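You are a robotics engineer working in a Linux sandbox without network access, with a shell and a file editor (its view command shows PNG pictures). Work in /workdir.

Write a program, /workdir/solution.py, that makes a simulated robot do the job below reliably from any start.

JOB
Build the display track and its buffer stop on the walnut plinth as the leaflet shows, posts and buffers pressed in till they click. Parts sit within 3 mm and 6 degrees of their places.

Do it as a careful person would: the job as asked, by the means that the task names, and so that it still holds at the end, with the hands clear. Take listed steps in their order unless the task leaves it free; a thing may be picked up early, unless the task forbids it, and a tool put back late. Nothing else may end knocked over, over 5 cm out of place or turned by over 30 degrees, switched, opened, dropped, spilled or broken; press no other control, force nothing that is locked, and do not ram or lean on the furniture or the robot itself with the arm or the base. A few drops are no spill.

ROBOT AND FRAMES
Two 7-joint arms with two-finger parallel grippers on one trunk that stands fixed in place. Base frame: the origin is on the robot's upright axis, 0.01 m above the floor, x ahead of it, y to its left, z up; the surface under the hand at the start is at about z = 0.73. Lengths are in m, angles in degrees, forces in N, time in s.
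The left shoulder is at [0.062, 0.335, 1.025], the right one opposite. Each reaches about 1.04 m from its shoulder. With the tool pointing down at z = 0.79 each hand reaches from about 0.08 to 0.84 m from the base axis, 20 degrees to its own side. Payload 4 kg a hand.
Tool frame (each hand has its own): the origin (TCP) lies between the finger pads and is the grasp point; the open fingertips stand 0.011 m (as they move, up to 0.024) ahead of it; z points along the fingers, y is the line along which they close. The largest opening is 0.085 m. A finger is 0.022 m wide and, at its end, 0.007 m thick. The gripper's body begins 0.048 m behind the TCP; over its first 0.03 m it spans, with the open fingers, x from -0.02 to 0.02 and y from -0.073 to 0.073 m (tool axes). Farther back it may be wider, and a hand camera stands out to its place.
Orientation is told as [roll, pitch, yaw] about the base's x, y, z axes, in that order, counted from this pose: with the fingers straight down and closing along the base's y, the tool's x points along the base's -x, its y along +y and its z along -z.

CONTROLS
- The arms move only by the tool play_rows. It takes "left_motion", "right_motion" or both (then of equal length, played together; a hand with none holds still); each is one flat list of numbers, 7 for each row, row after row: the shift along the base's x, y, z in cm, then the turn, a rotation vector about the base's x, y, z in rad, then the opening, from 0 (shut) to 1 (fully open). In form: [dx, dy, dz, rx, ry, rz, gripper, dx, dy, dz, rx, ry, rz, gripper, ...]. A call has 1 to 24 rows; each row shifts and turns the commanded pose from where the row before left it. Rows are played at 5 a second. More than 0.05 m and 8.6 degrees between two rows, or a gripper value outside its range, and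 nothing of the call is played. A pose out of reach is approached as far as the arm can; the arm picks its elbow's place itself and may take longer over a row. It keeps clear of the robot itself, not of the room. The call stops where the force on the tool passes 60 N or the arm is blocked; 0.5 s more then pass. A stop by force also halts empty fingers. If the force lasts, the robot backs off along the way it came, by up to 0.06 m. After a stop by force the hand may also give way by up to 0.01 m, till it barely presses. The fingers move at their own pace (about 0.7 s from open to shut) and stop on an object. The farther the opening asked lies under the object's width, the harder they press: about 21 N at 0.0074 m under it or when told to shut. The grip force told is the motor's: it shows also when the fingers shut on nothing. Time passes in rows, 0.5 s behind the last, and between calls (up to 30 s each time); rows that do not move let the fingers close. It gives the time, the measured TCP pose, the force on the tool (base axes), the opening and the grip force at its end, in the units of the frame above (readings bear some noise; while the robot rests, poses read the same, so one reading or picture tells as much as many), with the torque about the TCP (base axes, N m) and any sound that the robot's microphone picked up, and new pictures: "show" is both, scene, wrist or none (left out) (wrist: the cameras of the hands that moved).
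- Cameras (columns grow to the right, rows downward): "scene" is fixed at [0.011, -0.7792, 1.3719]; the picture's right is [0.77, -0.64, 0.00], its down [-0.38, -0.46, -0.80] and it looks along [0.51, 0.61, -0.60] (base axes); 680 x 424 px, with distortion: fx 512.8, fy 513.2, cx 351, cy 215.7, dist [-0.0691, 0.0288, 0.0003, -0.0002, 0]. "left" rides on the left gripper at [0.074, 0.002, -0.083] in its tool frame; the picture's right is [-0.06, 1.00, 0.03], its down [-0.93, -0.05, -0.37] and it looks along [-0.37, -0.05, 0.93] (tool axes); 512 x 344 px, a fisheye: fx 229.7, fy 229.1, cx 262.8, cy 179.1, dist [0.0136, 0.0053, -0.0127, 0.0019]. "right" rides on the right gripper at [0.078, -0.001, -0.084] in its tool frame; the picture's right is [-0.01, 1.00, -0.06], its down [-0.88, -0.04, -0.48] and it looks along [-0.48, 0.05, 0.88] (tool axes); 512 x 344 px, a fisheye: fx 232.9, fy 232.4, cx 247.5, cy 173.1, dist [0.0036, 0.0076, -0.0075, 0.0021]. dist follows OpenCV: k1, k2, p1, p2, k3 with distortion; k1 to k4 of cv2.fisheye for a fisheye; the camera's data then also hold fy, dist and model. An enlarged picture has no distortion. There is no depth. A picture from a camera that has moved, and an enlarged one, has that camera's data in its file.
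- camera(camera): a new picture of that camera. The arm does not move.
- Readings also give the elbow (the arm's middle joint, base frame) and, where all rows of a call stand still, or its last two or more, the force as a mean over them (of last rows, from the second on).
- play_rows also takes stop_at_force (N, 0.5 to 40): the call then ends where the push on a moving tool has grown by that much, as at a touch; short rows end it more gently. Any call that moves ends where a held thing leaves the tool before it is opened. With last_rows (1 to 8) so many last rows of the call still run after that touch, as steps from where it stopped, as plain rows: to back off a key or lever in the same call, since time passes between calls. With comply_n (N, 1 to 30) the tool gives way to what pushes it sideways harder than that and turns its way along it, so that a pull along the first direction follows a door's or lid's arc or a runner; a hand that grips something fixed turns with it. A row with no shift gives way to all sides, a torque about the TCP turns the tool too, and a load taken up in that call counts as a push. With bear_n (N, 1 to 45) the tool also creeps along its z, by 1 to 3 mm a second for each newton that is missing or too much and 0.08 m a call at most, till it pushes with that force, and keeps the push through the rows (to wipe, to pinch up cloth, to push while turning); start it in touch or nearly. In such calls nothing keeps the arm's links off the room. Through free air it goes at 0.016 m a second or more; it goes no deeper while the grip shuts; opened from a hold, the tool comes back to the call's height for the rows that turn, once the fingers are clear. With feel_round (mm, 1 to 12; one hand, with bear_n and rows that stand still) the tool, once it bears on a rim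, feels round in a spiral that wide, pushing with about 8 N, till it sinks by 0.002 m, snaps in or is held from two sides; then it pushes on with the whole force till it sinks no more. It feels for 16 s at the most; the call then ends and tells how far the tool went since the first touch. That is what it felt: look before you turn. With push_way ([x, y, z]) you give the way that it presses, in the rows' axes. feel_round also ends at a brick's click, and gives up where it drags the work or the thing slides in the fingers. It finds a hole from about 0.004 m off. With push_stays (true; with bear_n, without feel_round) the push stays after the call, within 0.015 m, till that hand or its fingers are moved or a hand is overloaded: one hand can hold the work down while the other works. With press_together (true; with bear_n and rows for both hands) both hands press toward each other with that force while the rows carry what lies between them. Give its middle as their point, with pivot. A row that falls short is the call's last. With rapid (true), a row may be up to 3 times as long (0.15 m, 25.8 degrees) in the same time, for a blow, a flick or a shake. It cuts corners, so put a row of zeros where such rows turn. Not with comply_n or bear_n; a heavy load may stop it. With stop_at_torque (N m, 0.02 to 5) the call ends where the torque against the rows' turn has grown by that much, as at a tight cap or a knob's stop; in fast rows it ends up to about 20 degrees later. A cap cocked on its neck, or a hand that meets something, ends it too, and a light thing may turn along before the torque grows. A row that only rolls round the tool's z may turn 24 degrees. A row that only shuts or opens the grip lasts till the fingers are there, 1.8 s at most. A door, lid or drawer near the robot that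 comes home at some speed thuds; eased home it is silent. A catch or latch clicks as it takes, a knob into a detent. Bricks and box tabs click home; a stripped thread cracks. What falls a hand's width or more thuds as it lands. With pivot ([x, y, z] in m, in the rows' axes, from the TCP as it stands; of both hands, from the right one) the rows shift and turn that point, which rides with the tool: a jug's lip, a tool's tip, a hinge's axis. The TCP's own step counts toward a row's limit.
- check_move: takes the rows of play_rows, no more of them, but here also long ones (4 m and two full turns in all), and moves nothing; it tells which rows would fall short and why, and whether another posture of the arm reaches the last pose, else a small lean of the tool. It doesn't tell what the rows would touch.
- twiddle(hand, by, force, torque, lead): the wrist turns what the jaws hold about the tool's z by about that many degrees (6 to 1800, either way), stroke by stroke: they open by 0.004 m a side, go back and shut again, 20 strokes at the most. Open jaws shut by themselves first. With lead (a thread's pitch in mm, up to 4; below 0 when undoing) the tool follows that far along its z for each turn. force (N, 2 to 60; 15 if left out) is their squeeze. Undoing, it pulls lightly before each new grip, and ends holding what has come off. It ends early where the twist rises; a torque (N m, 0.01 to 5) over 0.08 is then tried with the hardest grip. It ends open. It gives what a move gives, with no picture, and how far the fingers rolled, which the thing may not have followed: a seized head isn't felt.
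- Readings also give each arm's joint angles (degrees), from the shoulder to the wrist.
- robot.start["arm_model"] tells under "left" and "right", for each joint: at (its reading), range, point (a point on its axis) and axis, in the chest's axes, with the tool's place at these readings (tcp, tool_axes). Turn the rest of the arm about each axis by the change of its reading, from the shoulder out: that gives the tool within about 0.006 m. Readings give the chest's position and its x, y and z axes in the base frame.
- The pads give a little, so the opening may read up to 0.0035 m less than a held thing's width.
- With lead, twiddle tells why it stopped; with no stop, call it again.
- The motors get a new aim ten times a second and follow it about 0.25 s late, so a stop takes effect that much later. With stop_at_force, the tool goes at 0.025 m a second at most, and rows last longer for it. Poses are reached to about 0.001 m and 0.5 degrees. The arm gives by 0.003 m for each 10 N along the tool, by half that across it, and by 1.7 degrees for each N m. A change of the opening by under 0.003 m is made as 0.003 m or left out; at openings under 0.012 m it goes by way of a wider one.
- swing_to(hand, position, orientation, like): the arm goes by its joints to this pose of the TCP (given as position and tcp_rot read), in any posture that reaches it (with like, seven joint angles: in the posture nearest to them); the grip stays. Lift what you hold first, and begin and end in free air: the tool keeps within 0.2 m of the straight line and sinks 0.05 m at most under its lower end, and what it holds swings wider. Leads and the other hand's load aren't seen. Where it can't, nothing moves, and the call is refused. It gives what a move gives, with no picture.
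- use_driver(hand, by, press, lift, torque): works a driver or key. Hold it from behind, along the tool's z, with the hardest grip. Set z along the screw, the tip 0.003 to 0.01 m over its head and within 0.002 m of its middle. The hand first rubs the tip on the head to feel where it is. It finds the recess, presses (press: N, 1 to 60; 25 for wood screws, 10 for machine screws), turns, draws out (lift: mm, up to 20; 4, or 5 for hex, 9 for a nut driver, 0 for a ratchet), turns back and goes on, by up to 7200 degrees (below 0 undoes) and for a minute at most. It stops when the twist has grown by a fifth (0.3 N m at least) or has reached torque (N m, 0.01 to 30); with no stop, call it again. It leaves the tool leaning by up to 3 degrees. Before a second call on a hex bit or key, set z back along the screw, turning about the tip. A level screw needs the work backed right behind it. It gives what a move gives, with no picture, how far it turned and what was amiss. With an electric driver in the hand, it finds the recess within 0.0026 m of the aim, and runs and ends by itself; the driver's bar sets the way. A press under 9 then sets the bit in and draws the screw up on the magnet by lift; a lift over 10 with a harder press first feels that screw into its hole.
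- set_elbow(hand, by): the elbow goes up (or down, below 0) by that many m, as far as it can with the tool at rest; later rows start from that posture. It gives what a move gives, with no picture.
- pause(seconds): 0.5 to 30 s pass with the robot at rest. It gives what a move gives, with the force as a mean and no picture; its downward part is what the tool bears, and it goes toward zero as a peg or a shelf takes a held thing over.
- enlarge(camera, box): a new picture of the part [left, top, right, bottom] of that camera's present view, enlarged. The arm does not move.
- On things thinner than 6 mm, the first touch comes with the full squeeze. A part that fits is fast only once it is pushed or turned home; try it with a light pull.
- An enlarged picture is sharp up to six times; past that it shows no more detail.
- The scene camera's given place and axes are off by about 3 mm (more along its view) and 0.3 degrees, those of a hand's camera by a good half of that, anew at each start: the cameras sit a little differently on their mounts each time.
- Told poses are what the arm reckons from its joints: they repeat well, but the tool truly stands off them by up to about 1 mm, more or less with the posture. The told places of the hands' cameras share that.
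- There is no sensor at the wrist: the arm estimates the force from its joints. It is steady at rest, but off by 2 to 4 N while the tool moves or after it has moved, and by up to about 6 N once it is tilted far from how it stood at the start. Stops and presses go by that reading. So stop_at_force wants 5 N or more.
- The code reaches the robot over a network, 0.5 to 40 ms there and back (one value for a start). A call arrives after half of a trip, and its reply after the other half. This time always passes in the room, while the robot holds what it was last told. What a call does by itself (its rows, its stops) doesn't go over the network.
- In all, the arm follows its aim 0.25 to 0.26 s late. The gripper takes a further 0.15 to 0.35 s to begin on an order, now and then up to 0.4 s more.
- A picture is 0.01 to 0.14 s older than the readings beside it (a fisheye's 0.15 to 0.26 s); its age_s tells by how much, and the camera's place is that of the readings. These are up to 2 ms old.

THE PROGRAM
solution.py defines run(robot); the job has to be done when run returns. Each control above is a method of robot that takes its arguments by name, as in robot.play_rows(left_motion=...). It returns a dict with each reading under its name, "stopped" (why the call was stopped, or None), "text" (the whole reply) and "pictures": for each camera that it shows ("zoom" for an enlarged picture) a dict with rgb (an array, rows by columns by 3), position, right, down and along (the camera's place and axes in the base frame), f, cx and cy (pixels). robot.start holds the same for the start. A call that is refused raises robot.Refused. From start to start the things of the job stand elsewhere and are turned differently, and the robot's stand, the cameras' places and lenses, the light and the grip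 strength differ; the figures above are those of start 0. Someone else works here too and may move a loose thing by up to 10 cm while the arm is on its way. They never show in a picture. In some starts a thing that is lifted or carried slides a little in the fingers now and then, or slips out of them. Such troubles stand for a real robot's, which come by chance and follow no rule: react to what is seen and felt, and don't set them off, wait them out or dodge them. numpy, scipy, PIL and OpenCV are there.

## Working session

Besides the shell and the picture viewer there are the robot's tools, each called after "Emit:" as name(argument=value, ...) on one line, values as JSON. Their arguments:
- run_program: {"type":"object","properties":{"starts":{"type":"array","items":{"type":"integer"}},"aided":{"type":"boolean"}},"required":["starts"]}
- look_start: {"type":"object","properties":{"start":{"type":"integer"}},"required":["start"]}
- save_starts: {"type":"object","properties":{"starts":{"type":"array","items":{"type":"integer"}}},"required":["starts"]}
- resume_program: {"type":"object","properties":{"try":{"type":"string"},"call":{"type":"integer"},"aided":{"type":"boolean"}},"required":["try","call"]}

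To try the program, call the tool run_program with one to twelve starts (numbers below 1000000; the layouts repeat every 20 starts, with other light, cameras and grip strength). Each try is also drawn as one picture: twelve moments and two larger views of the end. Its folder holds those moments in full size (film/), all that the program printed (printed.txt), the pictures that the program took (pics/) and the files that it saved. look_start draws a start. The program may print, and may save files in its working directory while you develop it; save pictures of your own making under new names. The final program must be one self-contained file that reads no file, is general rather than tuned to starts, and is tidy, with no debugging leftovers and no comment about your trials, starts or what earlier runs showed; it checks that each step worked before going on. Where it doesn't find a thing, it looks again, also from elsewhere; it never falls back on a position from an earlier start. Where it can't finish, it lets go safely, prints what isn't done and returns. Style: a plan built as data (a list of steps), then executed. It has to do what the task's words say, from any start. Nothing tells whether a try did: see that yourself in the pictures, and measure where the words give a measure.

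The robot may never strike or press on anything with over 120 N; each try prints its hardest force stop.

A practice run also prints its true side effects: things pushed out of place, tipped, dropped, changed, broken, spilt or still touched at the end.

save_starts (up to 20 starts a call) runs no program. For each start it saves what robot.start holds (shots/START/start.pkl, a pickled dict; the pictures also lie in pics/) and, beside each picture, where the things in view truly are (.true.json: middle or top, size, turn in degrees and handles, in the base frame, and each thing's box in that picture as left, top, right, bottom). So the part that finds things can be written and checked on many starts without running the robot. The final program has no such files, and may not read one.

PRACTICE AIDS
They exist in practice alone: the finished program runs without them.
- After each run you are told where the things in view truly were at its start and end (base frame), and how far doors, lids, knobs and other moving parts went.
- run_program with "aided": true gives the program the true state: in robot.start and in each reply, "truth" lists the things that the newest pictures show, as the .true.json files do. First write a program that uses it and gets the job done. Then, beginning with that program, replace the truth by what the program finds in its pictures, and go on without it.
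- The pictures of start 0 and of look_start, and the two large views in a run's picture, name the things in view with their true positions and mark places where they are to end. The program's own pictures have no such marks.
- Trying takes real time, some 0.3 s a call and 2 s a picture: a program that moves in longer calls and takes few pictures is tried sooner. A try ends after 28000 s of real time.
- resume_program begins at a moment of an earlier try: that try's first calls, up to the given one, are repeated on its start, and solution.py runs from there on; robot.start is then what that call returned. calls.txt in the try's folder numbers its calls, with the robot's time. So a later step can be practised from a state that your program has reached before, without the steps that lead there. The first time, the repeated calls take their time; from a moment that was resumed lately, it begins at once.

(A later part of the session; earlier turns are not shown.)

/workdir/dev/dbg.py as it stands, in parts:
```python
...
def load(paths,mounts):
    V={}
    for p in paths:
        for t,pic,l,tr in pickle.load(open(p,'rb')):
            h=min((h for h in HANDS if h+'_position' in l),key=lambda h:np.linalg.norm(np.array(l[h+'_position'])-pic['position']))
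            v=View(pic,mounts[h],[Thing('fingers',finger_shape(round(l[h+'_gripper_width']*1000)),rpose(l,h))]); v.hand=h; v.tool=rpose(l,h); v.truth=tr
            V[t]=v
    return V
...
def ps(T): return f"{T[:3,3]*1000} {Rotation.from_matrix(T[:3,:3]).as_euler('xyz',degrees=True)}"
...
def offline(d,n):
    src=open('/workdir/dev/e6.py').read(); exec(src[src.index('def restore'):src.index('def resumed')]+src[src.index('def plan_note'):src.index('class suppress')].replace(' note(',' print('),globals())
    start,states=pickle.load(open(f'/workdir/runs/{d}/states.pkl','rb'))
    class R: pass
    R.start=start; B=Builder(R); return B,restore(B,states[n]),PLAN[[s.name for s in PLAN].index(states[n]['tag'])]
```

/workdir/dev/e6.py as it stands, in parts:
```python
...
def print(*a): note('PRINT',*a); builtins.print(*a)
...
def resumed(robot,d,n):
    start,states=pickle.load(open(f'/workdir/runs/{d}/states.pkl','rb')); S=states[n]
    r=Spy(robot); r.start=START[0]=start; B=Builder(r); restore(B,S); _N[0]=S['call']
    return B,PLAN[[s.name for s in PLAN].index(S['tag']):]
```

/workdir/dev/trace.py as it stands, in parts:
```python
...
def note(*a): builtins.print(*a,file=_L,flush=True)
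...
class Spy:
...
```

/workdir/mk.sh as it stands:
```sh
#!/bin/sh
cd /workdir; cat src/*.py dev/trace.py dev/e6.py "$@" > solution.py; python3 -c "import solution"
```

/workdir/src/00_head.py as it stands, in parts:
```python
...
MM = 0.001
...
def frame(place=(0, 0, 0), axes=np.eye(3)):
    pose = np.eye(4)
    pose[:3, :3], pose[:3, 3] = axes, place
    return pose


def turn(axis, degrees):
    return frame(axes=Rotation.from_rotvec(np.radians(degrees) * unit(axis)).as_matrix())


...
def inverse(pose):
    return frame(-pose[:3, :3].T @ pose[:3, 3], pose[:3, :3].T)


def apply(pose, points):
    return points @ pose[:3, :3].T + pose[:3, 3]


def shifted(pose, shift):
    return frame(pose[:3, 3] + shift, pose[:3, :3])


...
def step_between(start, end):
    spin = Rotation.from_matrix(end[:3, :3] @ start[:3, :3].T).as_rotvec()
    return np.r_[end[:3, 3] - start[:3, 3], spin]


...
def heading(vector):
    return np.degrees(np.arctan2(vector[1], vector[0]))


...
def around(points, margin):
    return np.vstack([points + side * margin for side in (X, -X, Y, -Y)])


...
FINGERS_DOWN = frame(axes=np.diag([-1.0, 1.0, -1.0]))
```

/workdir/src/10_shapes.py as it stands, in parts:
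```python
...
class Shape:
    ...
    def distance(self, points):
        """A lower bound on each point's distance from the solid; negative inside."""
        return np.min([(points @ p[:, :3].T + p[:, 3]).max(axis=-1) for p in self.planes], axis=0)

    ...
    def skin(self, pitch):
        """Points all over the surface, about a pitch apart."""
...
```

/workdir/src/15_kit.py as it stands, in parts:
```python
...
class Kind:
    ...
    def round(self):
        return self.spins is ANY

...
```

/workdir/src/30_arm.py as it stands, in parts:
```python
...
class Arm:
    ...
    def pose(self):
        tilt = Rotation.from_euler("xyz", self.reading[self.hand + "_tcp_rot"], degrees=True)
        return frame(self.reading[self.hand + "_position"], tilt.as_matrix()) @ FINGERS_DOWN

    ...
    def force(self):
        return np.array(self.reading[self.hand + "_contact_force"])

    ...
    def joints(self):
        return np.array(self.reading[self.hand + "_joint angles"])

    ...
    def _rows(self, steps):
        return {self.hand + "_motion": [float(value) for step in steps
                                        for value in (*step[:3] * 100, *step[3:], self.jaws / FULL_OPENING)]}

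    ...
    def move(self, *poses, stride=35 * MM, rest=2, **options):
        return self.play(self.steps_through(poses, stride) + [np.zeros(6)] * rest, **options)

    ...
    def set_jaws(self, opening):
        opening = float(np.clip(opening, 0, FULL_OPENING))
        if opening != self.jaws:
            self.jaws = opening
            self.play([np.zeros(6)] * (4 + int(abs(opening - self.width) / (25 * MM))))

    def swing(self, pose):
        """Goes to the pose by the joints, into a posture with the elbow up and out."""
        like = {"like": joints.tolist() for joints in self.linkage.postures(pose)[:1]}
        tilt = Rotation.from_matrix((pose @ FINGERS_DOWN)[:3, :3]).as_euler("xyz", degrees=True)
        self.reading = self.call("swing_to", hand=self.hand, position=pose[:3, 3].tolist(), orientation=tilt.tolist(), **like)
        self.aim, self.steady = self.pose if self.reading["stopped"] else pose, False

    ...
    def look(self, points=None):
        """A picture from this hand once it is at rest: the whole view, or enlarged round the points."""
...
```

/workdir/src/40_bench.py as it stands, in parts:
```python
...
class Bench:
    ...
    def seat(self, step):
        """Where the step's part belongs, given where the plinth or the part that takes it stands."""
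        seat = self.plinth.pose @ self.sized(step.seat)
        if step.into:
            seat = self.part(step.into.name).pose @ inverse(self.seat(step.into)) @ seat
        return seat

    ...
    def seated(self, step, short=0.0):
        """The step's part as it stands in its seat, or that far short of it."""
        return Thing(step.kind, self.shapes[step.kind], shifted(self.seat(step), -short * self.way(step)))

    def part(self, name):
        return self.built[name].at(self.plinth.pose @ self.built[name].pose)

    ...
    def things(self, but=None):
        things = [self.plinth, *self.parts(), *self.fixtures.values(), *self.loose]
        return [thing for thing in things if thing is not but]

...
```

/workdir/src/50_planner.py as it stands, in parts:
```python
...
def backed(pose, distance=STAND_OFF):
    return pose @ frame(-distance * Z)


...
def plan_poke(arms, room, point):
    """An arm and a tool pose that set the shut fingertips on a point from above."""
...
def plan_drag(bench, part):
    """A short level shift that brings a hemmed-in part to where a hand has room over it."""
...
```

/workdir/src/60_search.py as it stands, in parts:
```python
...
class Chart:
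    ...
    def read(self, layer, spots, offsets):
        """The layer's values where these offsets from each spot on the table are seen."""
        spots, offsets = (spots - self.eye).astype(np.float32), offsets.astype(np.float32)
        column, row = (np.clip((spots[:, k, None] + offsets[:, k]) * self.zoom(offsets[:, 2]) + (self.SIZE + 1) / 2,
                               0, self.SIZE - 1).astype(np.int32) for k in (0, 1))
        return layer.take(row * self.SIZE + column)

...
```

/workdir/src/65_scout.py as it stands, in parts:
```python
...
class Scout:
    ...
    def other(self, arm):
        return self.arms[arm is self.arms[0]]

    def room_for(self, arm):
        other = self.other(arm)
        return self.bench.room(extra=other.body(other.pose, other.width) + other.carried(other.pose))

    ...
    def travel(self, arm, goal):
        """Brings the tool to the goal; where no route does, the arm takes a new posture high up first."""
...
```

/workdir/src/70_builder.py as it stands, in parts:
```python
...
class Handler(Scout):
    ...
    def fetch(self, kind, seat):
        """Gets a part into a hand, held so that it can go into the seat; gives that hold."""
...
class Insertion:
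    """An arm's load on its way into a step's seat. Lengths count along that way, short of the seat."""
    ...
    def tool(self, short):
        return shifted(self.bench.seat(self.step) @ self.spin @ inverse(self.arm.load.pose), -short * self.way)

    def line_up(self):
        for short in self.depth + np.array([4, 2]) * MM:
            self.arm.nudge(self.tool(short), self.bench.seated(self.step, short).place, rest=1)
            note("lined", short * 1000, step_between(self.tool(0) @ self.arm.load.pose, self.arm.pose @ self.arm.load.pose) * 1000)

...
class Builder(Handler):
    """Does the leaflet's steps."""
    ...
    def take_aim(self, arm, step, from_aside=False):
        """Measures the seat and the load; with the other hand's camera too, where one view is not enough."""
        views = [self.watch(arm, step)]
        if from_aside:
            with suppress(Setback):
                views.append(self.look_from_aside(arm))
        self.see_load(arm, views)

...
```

```bash
cd /workdir && ls shots | head -50 | tr '\n' ' '; ls shots/0 shots/0/pics; python3 - <<'E'
import json,glob
for s in range(20):
    T={}
    for f in glob.glob(f'shots/{s}/pics/*.true.json'):
        d=json.load(open(f))
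        for t in (d if isinstance(d,list) else d.get('things',d)):
            T[t['name']]=t
    if s==0: print(list(T.values())[0], list(T))
    break
E
cat dev/dbg.py | head -80
```

```text
0 1 10 1000 1005 1010 11 12 123454 13 14 15 16 17 18 19 2 20 21 22 23 25 3 30 31 4 40 45 5 50 54321 6 60 65 7 70 777777 8 9 999990 shots/0:
pics
start.pkl

shots/0/pics:
000_left.json
000_left.png
000_left.true.json
000_right.json
000_right.png
000_right.true.json
000_scene.json
000_scene.png
000_scene.true.json
{'name': 'walnut track plinth', 'centre': [0.501, -0.116, 0.741], 'size': [0.359, 0.148, 0.021], 'yaw': -98.0, 'tilt': 0, 'foot_top_z': [0.73, 0.751], 'box': [90, 117, 265, 213]} ['walnut track plinth', 'oak sleeper', 'black rail', 'red stop beam', 'brass stop lantern', 'buffer stop post', 'black buffer', 'buffer parts holder']
import glob,pickle,sys,time
exec(''.join(open(f).read() for f in sorted(glob.glob('/workdir/src/*.py'))))
np.set_printoptions(precision=2,suppress=True,linewidth=170)
def rpose(l,h): return frame(l[h+'_position'],Rotation.from_euler('xyz',l[h+'_tcp_rot'],degrees=True).as_matrix()@FINGERS_DOWN[:3,:3])
def load(paths,mounts):
    V={}
    for p in paths:
        for t,pic,l,tr in pickle.load(open(p,'rb')):
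            h=min((h for h in HANDS if h+'_position' in l),key=lambda h:np.linalg.norm(np.array(l[h+'_position'])-pic['position']))
            v=View(pic,mounts[h],[Thing('fingers',finger_shape(round(l[h+'_gripper_width']*1000)),rpose(l,h))]); v.hand=h; v.tool=rpose(l,h); v.truth=tr
            V[t]=v
    return V
def draw(things,v,others=(),k=1,crop=False,label=''):
    im=cv2.resize(v.picture['rgb'][:,:,::-1].copy(),None,fx=k,fy=k,interpolation=cv2.INTER_CUBIC); al=[]
    for t in things:
        p=probe(t,v,1.2*MM,[o for o in others if o is not t])
        if not len(p.points): continue
        w=p.match(np.zeros(len(p.points)),.3*MM)[1]
        for u,a in zip((v.project(p.points)+.5)*k-.5,w):
            cv2.circle(im,tuple(int(c*16) for c in u),14,(0,int(255*min(1,2*a)),int(255*min(1,2-2*a))) if a>.25 else (255,0,255),-1,cv2.LINE_AA,4); al.append(u)
    if crop and al:
        al=np.array(al); c=(al.min(0)+al.max(0))/2; r=(al.max(0)-al.min(0)).max()/2*1.25
        im=cv2.warpAffine(im,np.array([[256/r,0,256-256/r*c[0]],[0,256/r,256-256/r*c[1]]]),(512,512),flags=cv2.INTER_CUBIC)
    cv2.putText(im,label,(3,14),0,.5,(0,0,0),3); cv2.putText(im,label,(3,14),0,.5,(0,255,255),1)
    return im
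def sheet(ims,n=4,out='/tmp/m.png',k=1):
    H=max(i.shape[0] for i in ims);W=max(i.shape[1] for i in ims)
    ims=[np.pad(i,((0,H-i.shape[0]),(0,W-i.shape[1]),(0,0))) for i in ims]
    n=min(n,len(ims))
    while len(ims)%n: ims.append(ims[0]*0)
    im=np.vstack([np.hstack(ims[r:r+n]) for r in range(0,len(ims),n)])
    cv2.imwrite(out,cv2.resize(im,None,fx=k,fy=k,interpolation=cv2.INTER_AREA))
def ps(T): return f"{T[:3,3]*1000} {Rotation.from_matrix(T[:3,:3]).as_euler('xyz',degrees=True)}"
def dataset(ids=None):
    exec(open('dev/aid.py').read(),globals())
    for i,(p,P,s,off,T) in sorted(pickle.load(open('dev/data.pkl','rb')).items()):
        if ids and i not in ids: continue
        V=load([p],{h:Mount(off[h],.7*MM) for h in HANDS})
        yield i,V,truth_bench(T,Bench(Thing('plinth',plinth_shape(s),P),s))
note=lambda *a:None
def unpack(p): return View(p[0],Mount(p[1],.7*MM),[Thing('fingers',finger_shape(85),p[2])])
_SH=lru_cache(None)(lambda k,s:(leaflet_shape if k=='leaflet' else KINDS[k].shape)(s))
_B={}
def seen(paths):
    for p in paths:
        for n,e in enumerate(pickle.load(open(p,'rb'))):
            k=[Thing(a,_SH(a,s),P) for a,P,s in e['known']]
            if p not in _B: _B[p]=Bench(k[0],e['known'][0][2])
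            import copy; b=copy.copy(_B[p]); b.plinth=k[0]; b.table=Thing('table',TABLE,e['table']); b.loose=k[1:]
            e.update(b=b,guess=Thing(e['kind'],b.shapes[e['kind']],e['pose']),view=unpack(e['view']),close=unpack(e['close']),tag=p.split('start')[1].split('/')[0]+f'.{n}')
            yield e
def pics(d,pat):
    import json
    for f in sorted(glob.glob(f'{d}/pics/{pat}.json')):
        if '.true' in f or '/000_' in f: continue
        p=json.load(open(f)); p['rgb']=cv2.imread(f[:-4]+'png')[:,:,::-1].copy(); yield p
def firsts(d):
    return [View(next(pics(d,'*_'+h)),Mount(),[Thing('fingers',finger_shape(85),frame((.38,.22*s,1.06))@turn(Y,-15)@FINGERS_DOWN)]) for h,s in(('left',1),('right',-1))]
def offline(d,n):
    src=open('/workdir/dev/e6.py').read(); exec(src[src.index('def restore'):src.index('def resumed')]+src[src.index('def plan_note'):src.index('class suppress')].replace(' note(',' print('),globals())
    start,states=pickle.load(open(f'/workdir/runs/{d}/states.pkl','rb'))
    class R: pass
    R.start=start; B=Builder(R); return B,restore(B,states[n]),PLAN[[s.name for s in PLAN].index(states[n]['tag'])]
```

```bash
cd /workdir && sed -n 1,110p src/65_scout.py; cat src/00_head.py | sed -n 1,109p | grep -n "^def \|^class \|^[A-Z_, ]* =" 
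```

```text
# --------------------------------------------------------------------------
# Moving about and finding things
# --------------------------------------------------------------------------

ROUGH_TABLE = Thing("table", Shape().block((300, 760), (-400, 400), (-200, 0)), frame((0, 0, 0.735)))
OVERVIEWS = [(0.38, 0.22, 15), (0.42, 0.16, 25), (0.34, 0.3, 5)]
CALIBRATION_POSES = [(0, 0.09, 0.08, 0, -20, 20), (-0.02, 0.07, 0.09, -25, 0, 100),
                     (-0.02, 0.09, 0.09, 15, 0, 100), (-0.04, 0.07, 0.11, 0, -10, 170)]
SEARCH_SPOTS = [(0.12, 0), (0.14, -0.31), (0.36, -0.31), (0.14, 0.33), (0.36, 0.33), (0.28, 0), (0.25, 0.55)]
POOR_FIT, FAIR_FIT, GOOD_FIT, SURE_FIT, CLEAR_FIT = 0.33, 0.37, 0.45, 0.54, 0.62
SIGHT_LINES = np.array([(0.03, 0, 0.33), (-0.1, 0.1, 0.27), (-0.1, -0.1, 0.27), (0.1, 0.05, 0.25), (-0.16, 0, 0.22)])


class Scout:
    """Moves both arms through free air, and keeps the bench up to date with what their cameras find."""

    def __init__(self, robot):
        self.arms = [Arm(robot, hand) for hand in HANDS]
        self.bench = None

    def other(self, arm):
        return self.arms[arm is self.arms[0]]

    def room_for(self, arm):
        other = self.other(arm)
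        return self.bench.room(extra=other.body(other.pose, other.width) + other.carried(other.pose))

    def follow_route(self, arm, goal):
        arm.aim = shifted(arm.aim, arm.pose[:3, 3] - arm.aim[:3, 3])
        poses = next(filter(arm.can_follow, itertools.islice(routes(arm, self.room_for(arm), goal), 12)), None)
        return poses is not None and arm.move(*poses) and np.all(np.less(apart(arm.pose, goal), (5 * MM, 2.5)))

    def travel(self, arm, goal):
        """Brings the tool to the goal; where no route does, the arm takes a new posture high up first."""
        if self.follow_route(arm, goal):
            return
        note("NO ROUTE", arm.hand, ps(arm.pose), ps(goal))
        high = frame((0.4, 0.3 * arm.side, self.bench.height + 0.26))
        waits = [frame(high[:3, 3], arm.aim[:3, :3]), *(high @ turn(Z, yaw * arm.side) @ FINGERS_DOWN for yaw in (0, 150))]
        if any(self.follow_route(arm, wait) for wait in waits):
            arm.swing(waits[-1])
            if self.follow_route(arm, goal):
                return
        arm.snags.append(goal)
        raise Setback(f"the {arm.hand} hand has no free way")

    def park(self, arm):
        goal = frame((0.32, 0.5 * arm.side, self.bench.height + 0.24)) @ turn(Z, 90 * arm.side) @ FINGERS_DOWN
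        if apart(arm.pose, goal)[0] > 20 * MM:
            self.travel(arm, goal)

    def go_look(self, target, offset):
        arm, tool = plan_vantage(self.arms, self.bench.room(), target, offset)
        self.park(self.other(arm))
        self.travel(arm, tool)
        arm.set_jaws(FULL_OPENING)
        return arm

    def look_from_aside(self, holder):
        """A picture of what one hand holds, taken by the other from across the pads."""
        arm, part = self.other(holder), holder.carried(holder.pose)[0]
        across = holder.pose[:3, 1] * np.sign(holder.pose[:3, 1] @ (-1, arm.side, 0))
        _, tool = plan_vantage([arm], self.room_for(arm), part.middle, 0.23 * across + (0, 0.08 * arm.side, 0.15))
        if apart(arm.pose, tool)[0] > 40 * MM:
            self.travel(arm, tool)
            arm.set_jaws(FULL_OPENING)
        view = arm.look(around(part.corners, 45 * MM))
        view.riders += holder.body(holder.pose, holder.width)
        work = self.bench.work()
        seen, score = fit(work, [view], spread(1.5, 0.3), [part])
        if score > FAIR_FIT:
            view.told = work.pose @ inverse(seen.pose) @ view.told
        return view

    def lay_out(self, plinth, scale, views):
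        bench = Bench(plinth, scale)
        rough = ROUGH_TABLE.at(frame(bench.height * Z))
        bench.table = find_table([Chart(view, rough, [plinth]) for view in views], plinth)
        bench.fixtures["leaflet"] = find_leaflet(views, bench.table, [plinth])
        self.bench = bench

    def get_bearings(self, x, y, lean):
        """Finds the plinth, the table and the leaflet, and sets both cameras true on the plinth."""
        for arm in self.arms:
            arm.swing(frame((x, y * arm.side, 1.06)) @ turn(Y, -lean) @ FINGERS_DOWN)
        views, close_ups = [arm.look() for arm in self.arms], []
        self.lay_out(*find_plinth(views, ROUGH_TABLE), views)
        centre = facing(self.bench.plinth)
        for arm in self.arms:
            self.park(self.other(arm))
            half = apply(centre, np.array([(x, y * arm.side, 0) for x in (-0.08, 0.08) for y in (-0.05, 0.18)]))
            for x, y, z, roll, pitch, yaw in CALIBRATION_POSES:
                wish = (centre @ frame((x, y * arm.side, z)) @ turn(X, roll * arm.side) @ turn(Y, pitch)
                        @ turn(Z, yaw * arm.side) @ FINGERS_DOWN)
                with suppress(Setback):
                    self.travel(arm, within_reach(arm, self.bench.room(), wish, half.mean(axis=0)))
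                    close_ups.append(arm.look(half))
        self.lay_out(*calibrate(self.bench.plinth, self.bench.scale, close_ups), views)
        return views

    def scan(self, target, offset, thorough):
        """Looks at a place and notes the missing things that are there.

        A thorough scan also tries things lying on top of others, and takes a second look at doubtful ones.
        """
        bench = self.bench
        arm = self.go_look(target, offset)
        view = arm.look()
        chart, doubtful = Chart(view, bench.table, bench.things()), []
        for kind in KINDS:
20:MM = 0.001
21:HANDS = ("left", "right")
22:X, Y, Z = np.eye(3)
25:class Setback(Exception):
33:def frame(place=(0, 0, 0), axes=np.eye(3)):
39:def turn(axis, degrees):
43:def unit(vector):
47:def inverse(pose):
51:def apply(pose, points):
55:def shifted(pose, shift):
59:def turned(pose, axis, degrees, about=None):
65:def stepped(pose, step):
70:def step_between(start, end):
75:def apart(a, b):
81:def angle(a, b):
85:def heading(vector):
89:def spread(shift, degrees):
94:def sliding(shift, degrees):
99:def around(points, margin):
103:def thinned(rows, count):
107:FINGERS_DOWN = frame(axes=np.diag([-1.0, 1.0, -1.0]))
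```

```bash
cd /workdir && python3 - <<'E'
import json,glob,numpy as np
for s in range(20):
    T={}
    for f in glob.glob(f'shots/{s}/pics/*.true.json'):
        d=json.load(open(f))
        for t in (d if isinstance(d,list) else d.get('things',d)):
            T[(t['name'],tuple(t['centre']))]=t
    P=[t for (n,_),t in T.items() if 'plinth' in n][0]
    y=np.radians(P['yaw']); stop=np.array(P['centre'][:2])+.124*np.array([np.cos(y),np.sin(y)])
    print(s,P['centre'][:2],P['yaw'],'stop',stop.round(2),'buf',[t['centre'][:2] for (n,_),t in T.items() if n=='black buffer'])
E
grep STEP runs/023_start110/trace.txt | tail -4; grep STEP runs/023_start112/trace.txt | tail -4; ls runs | tail -40 | tr '\n' ' '; cat dev/e6.py
```

```text
0 [0.501, -0.116] -98.0 stop [ 0.48 -0.24] buf [[0.443, -0.328], [0.334, -0.277]]
1 [0.439, 0.038] -78.0 stop [ 0.46 -0.08] buf [[0.435, -0.178], [0.634, -0.309]]
2 [0.598, 0.121] -79.0 stop [ 0.62 -0.  ] buf [[0.604, -0.264], [0.544, -0.255]]
3 [0.582, 0.114] -83.0 stop [ 0.6  -0.01] buf [[0.549, -0.26], [0.512, -0.135]]
4 [0.65, -0.141] -97.0 stop [ 0.63 -0.26] buf [[0.764, -0.513], [0.666, -0.351]]
5 [0.544, 0.127] -76.0 stop [0.57 0.01] buf [[0.505, -0.063], [0.706, -0.131]]
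6 [0.526, 0.06] -86.0 stop [ 0.53 -0.06] buf [[0.474, -0.229], [0.45, -0.308]]
7 [0.581, 0.1] -89.0 stop [ 0.58 -0.02] buf [[0.727, -0.113], [0.605, -0.091]]
8 [0.546, 0.114] -86.0 stop [ 0.55 -0.01] buf [[0.393, -0.134], [0.645, -0.271]]
9 [0.54, -0.111] -89.0 stop [ 0.54 -0.23] buf [[0.598, -0.495], [0.375, -0.307]]
10 [0.597, 0.127] 102.0 stop [0.57 0.25] buf [[0.591, -0.182], [0.774, -0.301]]
11 [0.51, -0.052] -100.0 stop [ 0.49 -0.17] buf [[0.329, -0.226], [0.388, -0.258]]
12 [0.528, -0.056] -98.0 stop [ 0.51 -0.18] buf [[0.71, -0.319], [0.655, -0.288]]
13 [0.464, -0.107] -88.0 stop [ 0.47 -0.23] buf [[0.289, -0.219], [0.597, -0.513]]
14 [0.467, -0.099] -104.0 stop [ 0.44 -0.22] buf [[0.593, -0.363], [0.454, -0.472]]
15 [0.624, -0.014] -82.0 stop [ 0.64 -0.14] buf [[0.754, -0.432], [0.783, -0.258]]
16 [0.625, 0.082] -76.0 stop [ 0.65 -0.04] buf [[0.564, -0.181], [0.563, -0.265]]
17 [0.563, 0.113] -76.0 stop [ 0.59 -0.01] buf [[0.469, -0.183], [0.832, -0.149]]
18 [0.485, 0.13] -86.0 stop [0.49 0.01] buf [[0.665, -0.232], [0.365, -0.145]]
19 [0.495, -0.182] -104.0 stop [ 0.47 -0.3 ] buf [[0.328, -0.3], [0.562, -0.547]]
STEP buffer 2 call 582 state 18 cpu 164 missing {'buffer': 1}
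STEP buffer 2 call 604 state 20 cpu 186 missing {'buffer': 1}
STEP buffer 2 call 622 state 22 cpu 207 missing {'buffer': 1}
STEP buffer 2 call 635 state 24 cpu 225 missing {'buffer': 1}
STEP buffer 2 call 468 state 15 cpu 111 missing {'buffer': 1}
STEP buffer 2 call 479 state 17 cpu 130 missing {'buffer': 1}
STEP buffer 2 call 490 state 19 cpu 149 missing {'buffer': 1}
STEP buffer 2 call 501 state 21 cpu 169 missing {'buffer': 1}
011_start3 011_start4 011_start5 011_start6 011_start7 012_start10 012_start11 012_start14 012_start16 012_start2 012_start4 012_start5 012_start6 013_start100 013_start101 013_start103 013_start107 014_start100 015_start100 016_start100 017_start100 018_start100 019_start101 019_start102 019_start103 019_start104 019_start105 019_start106 019_start107 019_start108 020_start101 021_start108 022_start108 023_start109 023_start110 023_start111 023_start112 023_start113 023_start114 024_start109 

LOG=[]
def pack(v): return (v.picture,v.mount.offset,v.riders[0].pose)
def judge(B,guess,slotted,view,close,thing,score):
    thing=thing or guess
    if score>.3: note(f'J {guess.kind} slot{int(slotted)} score {score:.2f} at {thing.middle*1000} up {thing.pose[2,:3]} n{len(LOG)}')
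    if len(LOG)<130 and (B.bench.built or B.bench.last_seen or score>.33): LOG.append(dict(kind=guess.kind,pose=guess.pose,slotted=slotted,view=pack(view),close=pack(close),known=[(x.kind,x.pose,x.shape.size*1000) for x in B.bench.things()],table=B.bench.table.pose))
def plan_note(t,parts,seat):
    if t is None: return note('PLAN none',[ps(p.pose) for p in parts])
    lean=lambda T:round(angle(T[:3,2],-Z))
    note(f'PLAN {t.part.kind} at {t.part.middle*1000} up {t.part.pose[2,:3]} {t.pick.arm.hand} lean {lean(t.pick.tool(t.part.pose))} c{t.pick.cost:.0f} -> {t.put.arm.hand} lean {lean(t.put.tool(seat if t.stopover is None else t.stopover))} c{t.put.cost:.0f}','' if t.meeting is None else f'MEET {t.meeting[:3,3]*1000}','' if t.stopover is None else f'STOP {ps(t.stopover)}')
class suppress:
    def __init__(s,*a): pass
    def __enter__(s): pass
    def __exit__(s,t,e,tb):
        if t is Setback: note('suppressed',e); return True
import builtins
def print(*a): note('PRINT',*a); builtins.print(*a)
def quietly(f):
    def g(*a,**k):
        old=QUIET[0]; QUIET[0]=True
        try: return f(*a,**k)
        finally: QUIET[0]=old
    return g
Scout.scan=quietly(Scout.scan); Scout.survey=quietly(Scout.survey)
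STATES=[]
def state(B,tag):
    b=B.bench; P=lambda t:(t.kind,t.pose.copy(),t.shape.size*1000)
    STATES.append(dict(tag=tag,call=_N[0],plinth=P(b.plinth),height=b.height,upright=b.upright,table=b.table.pose,fixtures=[P(t) for t in b.fixtures.values()],loose=[P(t) for t in b.loose],built={n:P(t) for n,t in b.built.items()},last=dict(b.last_seen),
        arms=[dict(offset=a.mount.offset,aim=a.aim,jaws=a.jaws,snags=list(a.snags),reading={k:v for k,v in a.reading.items() if k!='pictures'}) for a in B.arms]))
    pickle.dump((START[0],STATES),open('states.pkl','wb'))
_attempt=Builder.attempt
def attempt(B,step):
    note(f'STEP {step.name} call {_N[0]} state {len(STATES)} cpu {time.process_time():.0f} missing {dict(B.bench.missing())}'); state(B,step.name); CUR[0]=step
    return _attempt(B,step)
Builder.attempt=attempt
_find=Scout.find_parts
def find_parts(B,kind):
    n=_N[0]; r=_find(B,kind)
    if _N[0]!=n: note('FOUND state',len(STATES)); state(B,CUR[0].name)
    return r
Scout.find_parts=find_parts
START=[None]; CUR=[None]
_run=run
def run(robot):
    START[0]=robot.start
    try: _run(Spy(robot))
    except Exception as e: note(traceback.format_exc()); print("CRASH",repr(e)[:200])
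    pickle.dump(LOG,open('seen.pkl','wb'))
def restore(B,S):
    SH=lambda k,s:(leaflet_shape(s) if k=='leaflet' else b.shapes[k])
    k,P,s=S['plinth']; b=B.bench=Bench(Thing(k,plinth_shape(s),P),s); T=lambda e:Thing(e[0],SH(e[0],e[2]),e[1])
    b.height,b.upright,b.table=S['height'],S['upright'],Thing('table',TABLE,S['table'])
    b.fixtures={e[0]:T(e) for e in S['fixtures']}; b.loose=[T(e) for e in S['loose']]; b.built={n:T(e) for n,e in S['built'].items()}; b.last_seen=S['last']
    for a,e in zip(B.arms,S['arms']):
        a.mount.offset,a.mount.doubt,a.aim,a.jaws,a.snags,a.reading=e['offset'],.7*MM,e['aim'],e['jaws'],e['snags'],e['reading']
    return b
def resumed(robot,d,n):
    start,states=pickle.load(open(f'/workdir/runs/{d}/states.pkl','rb')); S=states[n]
    r=Spy(robot); r.start=START[0]=start; B=Builder(r); restore(B,S); _N[0]=S['call']
    return B,PLAN[[s.name for s in PLAN].index(S['tag']):]
```

```bash
cd /workdir && cp -r src src_bak024 && export OMP_NUM_THREADS=1 && python3 - <<'E'
exec(open('dev/dbg.py').read())
for run,st in (('023_start110',18),('023_start112',15)):
    B,b,step=offline(run,st+1)
    print(run,step.name,b.scale,[(t.kind,(t.middle*1000).round()) for t in b.loose], {k:(t.place*1000).round() for k,t in b.fixtures.items()})
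    for p in b.loose:
        if p.kind!='buffer': continue
        print(' in holder frame',ps(inverse(b.fixtures['holder'].pose)@p.pose),(inverse(b.fixtures['holder'].pose)@p.pose)[:3,2])
        print(' in leaflet frame',ps(inverse(b.fixtures['leaflet'].pose)@p.pose),(inverse(b.fixtures['leaflet'].pose)@p.pose)[:3,2])
        sk=apply(p.pose,p.shape.skin(2*MM))
        print(' gaps',{t.kind:round(t.distance(sk).min()*1000,1) for t in b.things(but=p) if t.distance(sk).min()<.1})
        print(' drag',plan_drag(b,p)*1000)
E
ls runs/023_start110 runs/023_start110/film | head -40
```

```text
023_start110 buffer 2 0.9579406302553889 [('lantern', array([567., -93., 766.])), ('buffer', array([ 594., -177.,  757.]))] {'leaflet': array([705.,  77., 748.]), 'rest': array([472.,  42., 759.]), 'holder': array([ 662., -210.,  764.])}
 in holder frame [-21.06 -69.35  -8.09] [ -0.58 -79.19  33.88] [-0.82 -0.54  0.19]
 in leaflet frame [-142.03 -241.48    7.56] [ -0.22 -79.25 -71.03] [-0.32  0.93  0.19]
 gaps {'holder': np.float64(0.7), 'lantern': np.float64(34.1)}
 drag [-13.42  26.83   0.  ]
023_start112 buffer 2 0.9466550278227293 [('lantern', array([ 443., -294.,  763.])), ('buffer', array([ 652., -298.,  754.]))] {'leaflet': array([643., -13., 746.]), 'rest': array([409.,   9., 757.]), 'holder': array([ 581., -312.,  762.])}
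 in holder frame [-16.74  68.19  -8.68] [  0.16 -79.6  -24.16] [-0.9   0.4   0.18]
 in leaflet frame [  15.54 -287.99    7.09] [   0.08  -79.68 -117.57] [0.45 0.87 0.18]
 gaps {'plinth': np.float64(82.9), 'post': np.float64(89.3), 'beam': np.float64(88.2), 'buffer': np.float64(89.5), 'leaflet': np.float64(67.2), 'holder': np.float64(0.2)}
 drag [17.18 10.23  0.  ]
runs/023_start110:
calls.txt
f001.jpg
f002.jpg
f003.jpg
f004.jpg
f005.jpg
f006.jpg
f007.jpg
f008.jpg
f009.jpg
f010.jpg
f011.jpg
f012.jpg
f013.jpg
f014.jpg
f015.jpg
f016.jpg
f017.jpg
f018.jpg
f019.jpg
f020.jpg
f021.jpg
f022.jpg
f023.jpg
f024.jpg
f025.jpg
f026.jpg
f027.jpg
f028.jpg
f029.jpg
f030.jpg
f031.jpg
f032.jpg
f033.jpg
f034.jpg
f035.jpg
f036.jpg
f037.jpg
f038.jpg
```

```bash
cd /workdir && cat dev/trace.py | head -60; cat > /tmp/x.py <<'E'
def run(robot):
    B,steps=resumed(robot,'023_start109',14); step=steps[0]; b=B.bench
    hold=B.fetch(step.kind,b.seat(step)); arm=hold.arm; I=Insertion(b,step,hold)
    B.travel(arm, shifted(I.tool(I.depth + 7 * MM), 18 * MM * Z)); B.take_aim(arm,step)
    o=B.other(arm); _,tool=plan_poke([o],B.room_for(o),apply(b.part('sleeper 1').pose,8*MM*Z*b.scale))
    o.set_jaws(0); B.travel(o,shifted(tool,25*MM*Z)); o.move(shifted(tool,-9*MM*Z),stride=3*MM); note('X hold',o.force)
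    arm.move(I.tool(I.depth + 7 * MM), stride=10 * MM); B.take_aim(arm,step); I.line_up()
    ims=[]
    def snap(t):
        v=arm.look(around(b.seated(step,6*MM).corners,6*MM)); im=cv2.resize(v.picture['rgb'][:,:,::-1],(300,300)); cv2.putText(im,t,(3,14),0,.5,(0,255,255),1); ims.append(im)
        r=robot.camera(camera=arm.hand)
        note('X truth',t,[(x['name'][-6:],x['centre'],x.get('yaw'),x.get('tilt')) for x in r['truth'] if x['name'] in('black buffer','red stop beam')])
    p0=arm.pose; a0=arm.aim; s0=I.short
    for k in range(12):
        arm.move(shifted(arm.aim,MM*I.way),rest=2); note('X',k,'hand in',round((I.depth-s0+step_between(p0,arm.pose)[:3]@I.way)*1000,1),'force',round(arm.force@I.way,1))
        if k in (5,8,11):
            B.take_aim(arm,step); note('X in',round((I.depth-I.short)*1000,1), ps(inverse(b.seat(step)@I.spin)@arm.pose@arm.load.pose)); snap(f'in {k}')
    for k in range(5):
        arm.move(shifted(arm.aim,-MM*I.way),rest=2); note('X back',round((I.depth-I.short)*1000,1),round(arm.force@I.way,1))
    snap('eased'); w=arm.width; arm.load=None
    arm.set_jaws(w+7*MM); snap(f'open')
    arm.move(backed(arm.aim,20*MM),stride=5*MM); snap('up')
    cv2.imwrite('x.png',np.vstack([np.hstack(ims[:3]),np.hstack(ims[3:])]))
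E
./mk.sh /tmp/x.py
```

```text
import pickle,time,traceback,os
np.set_printoptions(precision=2,suppress=True,linewidth=200)
_L=open('trace.txt','w'); _N=[0,0]
import builtins
def note(*a): builtins.print(*a,file=_L,flush=True)
def ps(T): return f"{T[:3,3]*1000} {Rotation.from_matrix(T[:3,:3]).as_euler('xyz',degrees=True)}"
class Spy:
    def __init__(s,r): s._r=r; s.start=r.start; s.Refused=r.Refused; s.truth=r.start.get('truth')
    def __getattr__(s,n):
        def f(**k):
            r=getattr(s._r,n)(**k); _N[0]+=1
            if r.get('truth'): s.truth=r['truth']
            if n in('play_rows','swing_to','pause'):
                for h in HANDS:
                    if h+'_motion' in k or k.get('hand')==h:
                        m=np.array(k.get(h+'_motion',[0]*7)).reshape(-1,7); o={a:b for a,b in k.items() if 'motion' not in a and n=='play_rows'}
                        extra=[l for l in r['text'].split('\n') if l.strip() and not l.startswith(('left_','right_','chest','time_s')) and 'joints allow' not in l]
                        note(f"  #{_N[0]} t{r['time_s']:.0f} {h[0]} n{len(m)} d{m[:,:3].sum(0)*10} {o or ''} -> {np.array(r[h+'_position'])*1000} F{np.array(r[h+'_contact_force'])} w{r[h+'_gripper_width']*1000:.1f} g{r[h+'_grip_force']} J7 {r[h+'_joint angles'][6]} | {' '.join(extra).replace('the force on the tool changed by as much as was asked; the commanded pose now lies on the row','FORCE')[:330]}")
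            elif n=='check_move' and 'fall short' in r['text']: note('  check:',r['text'][:300])
            return r
        return f
def draw(things,v,others=(),label=''):
    im=v.picture['rgb'][:,:,::-1].copy()
    for t in things:
        p=probe(t,v,1.2*MM,[o for o in others if o is not t])
        if not len(p.points): continue
        w=p.match(np.zeros(len(p.points)),.3*MM)[1]
        for u,a in zip(v.project(p.points),w):
            cv2.circle(im,tuple(int(c*16) for c in u),12,(0,int(255*min(1,2*a)),int(255*min(1,2-2*a))) if a>.25 else (255,0,255),-1,cv2.LINE_AA,4)
    cv2.putText(im,label,(3,14),0,.5,(0,0,0),3); cv2.putText(im,label,(3,14),0,.5,(0,255,255),1)
    return im
_fit=fit
def fit(thing,views,doubt,others=(),axes=np.eye(3)):
    t,sc=_fit(thing,views,doubt,others,axes)
    if not QUIET[0]:
        _N[1]+=1; d=step_between(thing.pose,t.pose)
        note(f"  fit{_N[1]} {thing.kind} {sc:.2f} moved {d[:3]*1000} {np.degrees(d[3:])}")
        cv2.imwrite(f'f{_N[1]:03d}.jpg',draw([t],views[-1],others,f'{_N[1]} {thing.kind} {sc:.2f}'),[1,92])
    return t,sc
QUIET=[False]
```

Emit:
resume_program(try="023_start109", call=392, aided=true)

```text
start 109: the program ran to its end; ended at 614 s after 53 calls; force stops 0; side effects: tk sleeper2 is still touched; picture: runs/025_start109/film.png
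truly, at the start (base frame, m): walnut track plinth middle [0.54, -0.111, 0.749], turned -89.0 degrees; oak sleeper middle [0.463, 0.128, 0.747], turned -77.0 degrees; oak sleeper middle [0.49, 0.373, 0.747], turned 127.0 degrees; oak sleeper middle [0.415, 0.233, 0.747], turned -13.0 degrees; oak sleeper middle [0.415, -0.437, 0.747], turned 22.0 degrees; oak sleeper middle [0.651, 0.189, 0.747], turned -130.0 degrees; oak sleeper middle [0.62, 0.328, 0.747], turned -12.0 degrees; black rail middle [0.383, -0.072, 0.754], turned -84.0 degrees; black rail middle [0.422, -0.068, 0.754], turned -84.0 degrees; red stop beam middle [0.522, 0.203, 0.746], turned -179.0 degrees; brass stop lantern middle [0.413, -0.296, 0.758], turned 115.0 degrees; buffer stop post middle [0.485, -0.365, 0.784], turned 99.0 degrees; buffer stop post middle [0.541, -0.355, 0.784], turned 99.0 degrees; black buffer middle [0.599, -0.497, 0.747], turned 166.0 degrees; black buffer middle [0.376, -0.306, 0.747], turned 86.0 degrees; grooved rail holder middle [0.402, -0.07, 0.745], turned -84.0 degrees
truly, at the end (base frame, m): walnut track plinth middle [0.54, -0.112, 0.749], turned -88.0 degrees; oak sleeper middle [0.54, -0.104, 0.762], turned -89.0 degrees; oak sleeper middle [0.537, 0.03, 0.762], turned -88.0 degrees; oak sleeper middle [0.539, -0.059, 0.762], turned 91.0 degrees; oak sleeper middle [0.538, -0.014, 0.762], turned 91.0 degrees; oak sleeper middle [0.542, -0.193, 0.762], turned 91.0 degrees; oak sleeper middle [0.541, -0.148, 0.762], turned 91.0 degrees; black rail middle [0.576, -0.083, 0.774], turned -89.0 degrees; black rail middle [0.503, -0.084, 0.774], turned -89.0 degrees; red stop beam middle [0.544, -0.238, 0.82], turned -180.0 degrees; brass stop lantern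 middle [0.413, -0.296, 0.758], turned 115.0 degrees; buffer stop post middle [0.597, -0.247, 0.789], turned -88.0 degrees; buffer stop post middle [0.491, -0.248, 0.788], turned -88.0 degrees; black buffer middle [0.571, -0.298, 0.753], turned 130.0 degrees; black buffer middle [0.376, -0.306, 0.747], turned 86.0 degrees; grooved rail holder middle [0.403, -0.07, 0.745], turned -85.0 degrees
```

```bash
cd /workdir && grep "^X" runs/025_start109/trace.txt | cut -c1-260
```

```text
X hold [-6.9  0.7 15.6]
X 0 hand in -1.2 force -0.9
X 1 hand in 0.2 force -1.2
X 2 hand in 0.2 force -1.2
X 3 hand in 0.8 force -3.3
X 4 hand in 1.3 force -4.5
X 5 hand in 1.6 force -4.8
X in 2.0 [-0.08  0.64  7.25] [0.49 0.31 0.07]
X truth in 5 [('p beam', [0.543, -0.237, 0.819], -179.0, 90), ('buffer', [0.574, -0.217, 0.819], -175.0, 89), ('buffer', [0.376, -0.306, 0.747], 86.0, 79)]
X 6 hand in 2.0 force -6.0
X 7 hand in 1.9 force -6.3
X 8 hand in 2.8 force -7.0
X in 3.1 [0.63 0.35 6.25] [0.59 0.49 0.11]
X truth in 8 [('p beam', [0.543, -0.237, 0.819], -179.0, 90), ('buffer', [0.573, -0.218, 0.82], -174.0, 89), ('buffer', [0.376, -0.306, 0.747], 86.0, 79)]
X 9 hand in 3.1 force -7.6
X 10 hand in 3.5 force -8.8
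X 11 hand in 4.3 force -9.1
X in 4.5 [0.9  0.46 4.83] [0.61 0.55 0.07]
X truth in 11 [('p beam', [0.543, -0.238, 0.82], -180.0, 89), ('buffer', [0.573, -0.22, 0.82], -174.0, 89), ('buffer', [0.376, -0.306, 0.747], 86.0, 79)]
X back 4.6 -8.4
X back 4.6 -6.8
X back 4.5 -5.9
X back 4.5 -4.2
X back 4.5 -4.4
X truth eased [('p beam', [0.544, -0.238, 0.82], -180.0, 89), ('buffer', [0.574, -0.22, 0.82], -176.0, 89), ('buffer', [0.376, -0.306, 0.747], 86.0, 79)]
X truth open [('p beam', [0.544, -0.238, 0.82], -180.0, 88), ('buffer', [0.571, -0.298, 0.753], 130.0, 180), ('buffer', [0.376, -0.306, 0.747], 86.0, 79)]
X truth up [('p beam', [0.544, -0.238, 0.82], -180.0, 88), ('buffer', [0.571, -0.298, 0.753], 130.0, 180), ('buffer', [0.376, -0.306, 0.747], 86.0, 79)]
```

View /workdir/runs/025_start109/x.png

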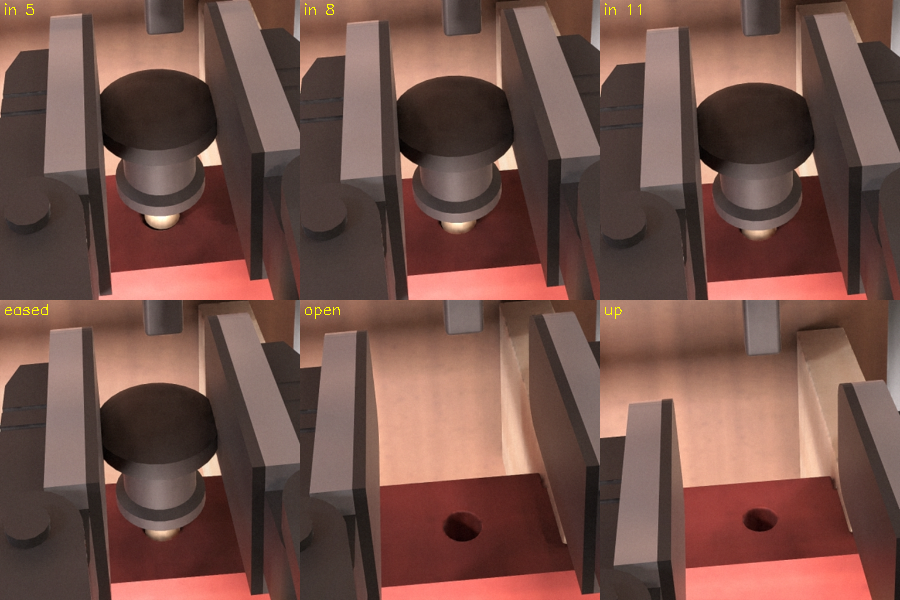

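```bash
cd /workdir && cat > /tmp/x.py <<'E'
def run(robot):
    B=Builder(Spy(robot)); L,R=B.arms; P=np.array([.5,-.12,.9]); way=-Y
    def tool(p,lean,flip,tip): return frame(p)@turn(Z,heading(way))@turn(Y,lean)@FINGERS_DOWN@frame(-np.array(tip))@turn(Z,flip)
    L.set_jaws(20*MM); R.set_jaws(0)
    for fl in (0,180):
      for fr in (0,180):
        R.swing(tool(P+.2*way+.05*Z,40,fr,(.011,0,.024))); L.swing(tool(P-.1*way+.05*Z,-15,fl,(0,0,.018)))
        for a in (0,15,30):
            L.move(tool(P-.024*way,-a,fl,(0,0,.018)))
            for b in (30,45,60):
                R.move(tool(P+.16*way,b,fr,(.011,0,.024)))
                st=[np.r_[-.06*way,0,0,0]]+[np.r_[-.005*way,0,0,0]]*23
                t=robot.check_move(**R._rows(st))['text']
                note('X holder cam','track' if L.pose[:3,0]@way<0 else 'stop',a,'brace cam','upper' if R.pose[:3,0]@way<0 else 'lower',b,'J7',L.joints[6],R.joints[6],t[:150])
E
./mk.sh /tmp/x.py
```

```text
(no output)
```

Emit:
resume_program(try="023_start109", call=0, aided=true)

```text
refused: call: 1 to 791 in that try
```

Emit:
resume_program(try="023_start109", call=1, aided=true)

```text
start 109: the program crashed; ended at 2 s after 0 calls; force stops 0; side effects: none; picture: runs/026_start109/film.png
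truly, at the start (base frame, m): walnut track plinth middle [0.54, -0.111, 0.749], turned -89.0 degrees; oak sleeper middle [0.463, 0.128, 0.747], turned -77.0 degrees; oak sleeper middle [0.49, 0.373, 0.747], turned 127.0 degrees; oak sleeper middle [0.415, 0.233, 0.747], turned -13.0 degrees; oak sleeper middle [0.415, -0.437, 0.747], turned 22.0 degrees; oak sleeper middle [0.651, 0.189, 0.747], turned -130.0 degrees; oak sleeper middle [0.62, 0.328, 0.747], turned -12.0 degrees; black rail middle [0.383, -0.072, 0.754], turned -84.0 degrees; black rail middle [0.422, -0.068, 0.754], turned -84.0 degrees; red stop beam middle [0.522, 0.203, 0.746], turned -179.0 degrees; brass stop lantern middle [0.413, -0.296, 0.758], turned 115.0 degrees; buffer stop post middle [0.485, -0.365, 0.784], turned 99.0 degrees; buffer stop post middle [0.541, -0.355, 0.784], turned 99.0 degrees; black buffer middle [0.599, -0.497, 0.747], turned 166.0 degrees; black buffer middle [0.376, -0.306, 0.747], turned 86.0 degrees; grooved rail holder middle [0.402, -0.07, 0.745], turned -84.0 degrees
truly, at the end (base frame, m): walnut track plinth middle [0.54, -0.111, 0.749], turned -89.0 degrees; oak sleeper middle [0.463, 0.128, 0.747], turned -77.0 degrees; oak sleeper middle [0.49, 0.373, 0.747], turned 127.0 degrees; oak sleeper middle [0.415, 0.233, 0.747], turned -13.0 degrees; oak sleeper middle [0.415, -0.437, 0.747], turned 22.0 degrees; oak sleeper middle [0.651, 0.189, 0.747], turned -130.0 degrees; oak sleeper middle [0.62, 0.328, 0.747], turned -12.0 degrees; black rail middle [0.383, -0.072, 0.754], turned -84.0 degrees; black rail middle [0.422, -0.068, 0.754], turned -84.0 degrees; red stop beam middle [0.522, 0.203, 0.746], turned -179.0 degrees; brass stop lantern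 middle [0.413, -0.296, 0.758], turned 115.0 degrees; buffer stop post middle [0.485, -0.365, 0.784], turned 99.0 degrees; buffer stop post middle [0.541, -0.355, 0.784], turned 99.0 degrees; black buffer middle [0.599, -0.497, 0.747], turned 166.0 degrees; black buffer middle [0.376, -0.306, 0.747], turned 86.0 degrees; grooved rail holder middle [0.402, -0.07, 0.745], turned -84.0 degrees
Traceback (most recent call last):
  File "solution.py", line 2451, in run
    B=Builder(Spy(robot)); L,R=B.arms; P=np.array([.5,-.12,.9]); way=-Y
  File "solution.py", line 1708, in __init__
    self.arms = [Arm(robot, hand) for hand in HANDS]
                 ~~~^^^^^^^^^^^^^
  File "solution.py", line 845, in __init__
    self.lens = robot.start["pictures"][hand]
                ~~~~~~~~~~~~~~~~~~~~~~~^^^^^^
KeyError: 'left'
```

```bash
cd /workdir && sed -i "s/    B=Builder(Spy(robot)); L,R=B.arms;/    B,_=resumed(robot,'023_start109',14); L,R=B.arms;/; s/P=np.array(\[.5,-.12,.9\])/P=np.array([.5,-.12,.93])/" /tmp/x.py && ./mk.sh /tmp/x.py
```

```text
(no output)
```

Emit:
resume_program(try="023_start109", call=392, aided=true)

```text
start 109: the program ran to its end; ended at 697 s after 94 calls; force stops 0; side effects: none; picture: runs/027_start109/film.png
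truly, at the start (base frame, m): walnut track plinth middle [0.54, -0.111, 0.749], turned -89.0 degrees; oak sleeper middle [0.463, 0.128, 0.747], turned -77.0 degrees; oak sleeper middle [0.49, 0.373, 0.747], turned 127.0 degrees; oak sleeper middle [0.415, 0.233, 0.747], turned -13.0 degrees; oak sleeper middle [0.415, -0.437, 0.747], turned 22.0 degrees; oak sleeper middle [0.651, 0.189, 0.747], turned -130.0 degrees; oak sleeper middle [0.62, 0.328, 0.747], turned -12.0 degrees; black rail middle [0.383, -0.072, 0.754], turned -84.0 degrees; black rail middle [0.422, -0.068, 0.754], turned -84.0 degrees; red stop beam middle [0.522, 0.203, 0.746], turned -179.0 degrees; brass stop lantern middle [0.413, -0.296, 0.758], turned 115.0 degrees; buffer stop post middle [0.485, -0.365, 0.784], turned 99.0 degrees; buffer stop post middle [0.541, -0.355, 0.784], turned 99.0 degrees; black buffer middle [0.599, -0.497, 0.747], turned 166.0 degrees; black buffer middle [0.376, -0.306, 0.747], turned 86.0 degrees; grooved rail holder middle [0.402, -0.07, 0.745], turned -84.0 degrees
truly, at the end (base frame, m): walnut track plinth middle [0.54, -0.111, 0.749], turned -88.0 degrees; oak sleeper middle [0.54, -0.103, 0.762], turned -89.0 degrees; oak sleeper middle [0.537, 0.031, 0.762], turned -88.0 degrees; oak sleeper middle [0.539, -0.059, 0.762], turned 92.0 degrees; oak sleeper middle [0.538, -0.014, 0.762], turned 91.0 degrees; oak sleeper middle [0.542, -0.192, 0.762], turned 91.0 degrees; oak sleeper middle [0.541, -0.148, 0.762], turned 91.0 degrees; black rail middle [0.576, -0.082, 0.774], turned -89.0 degrees; black rail middle [0.503, -0.084, 0.774], turned -89.0 degrees; red stop beam middle [0.544, -0.236, 0.819], turned -179.0 degrees; brass stop lantern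 middle [0.413, -0.296, 0.758], turned 115.0 degrees; buffer stop post middle [0.597, -0.245, 0.788], turned -88.0 degrees; buffer stop post middle [0.491, -0.248, 0.788], turned -88.0 degrees; black buffer middle [0.376, -0.306, 0.747], turned 86.0 degrees; buffer parts holder middle [0.518, -0.388, 0.747], turned -81.0 degrees; grooved rail holder middle [0.403, -0.07, 0.745], turned -85.0 degrees
```

```bash
cd /workdir && grep "^X" runs/027_start109/trace.txt | cut -c1-190 | sed 's/holder cam //; s/brace cam //' | awk 'NR<=2{print;next}{print substr($0,1,105)}'
```

```text
X track 0 upper 30 J7 -146.8 100.6 every row is in reach
X track 0 upper 45 J7 -146.8 110.1 every row is in reach
X track 0 upper 60 J7 -146.8 117.5 every row is in reach
X track 15 upper 30 J7 -142.2 100.5 every row is in reach
X track 15 upper 45 J7 -142.2 110.1 every row is in reach
X track 15 upper 60 J7 -142.2 117.5 every row is in reach
X track 30 upper 30 J7 -133.7 100.1 every row is in reach
X track 30 upper 45 J7 -133.7 110.0 every row is in reach
X track 30 upper 60 J7 -133.7 117.5 every row is in reach
X track 0 lower 30 J7 -146.4 -77.3 every row is in reach
X track 0 lower 45 J7 -146.4 -67.2 every row is in reach
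X track 0 lower 60 J7 -146.4 -60.1 every row is in reach
X track 15 lower 30 J7 -142.7 -76.9 every row is in reach
X track 15 lower 45 J7 -142.7 -67.6 every row is in reach
X track 15 lower 60 J7 -142.7 -59.7 every row is in reach
X track 30 lower 30 J7 -133.3 -77.9 every row is in reach
X track 30 lower 45 J7 -133.3 -67.3 every row is in reach
X track 30 lower 60 J7 -133.3 -59.4 every row is in reach
X stop 0 upper 30 J7 31.9 99.9 every row is in reach
X stop 0 upper 45 J7 31.9 109.5 every row is in reach
X stop 0 upper 60 J7 31.9 117.9 every row is in reach
X stop 15 upper 30 J7 35.5 100.4 every row is in reach
X stop 15 upper 45 J7 35.5 110.2 every row is in reach
X stop 15 upper 60 J7 35.5 117.5 every row is in reach
X stop 30 upper 30 J7 43.8 100.2 every row is in reach
X stop 30 upper 45 J7 43.8 109.9 every row is in reach
X stop 30 upper 60 J7 43.8 117.4 every row is in reach
X stop 0 lower 30 J7 31.7 -77.1 every row is in reach
X stop 0 lower 45 J7 31.7 -67.8 every row is in reach
X stop 0 lower 60 J7 31.7 -59.8 every row is in reach
X stop 15 lower 30 J7 35.4 -77.7 every row is in reach
X stop 15 lower 45 J7 35.4 -67.1 every row is in reach
X stop 15 lower 60 J7 35.4 -60.0 every row is in reach
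X stop 30 lower 30 J7 43.6 -76.8 every row is in reach
X stop 30 lower 45 J7 43.6 -67.5 every row is in reach
X stop 30 lower 60 J7 43.6 -59.4 every row is in reach
```

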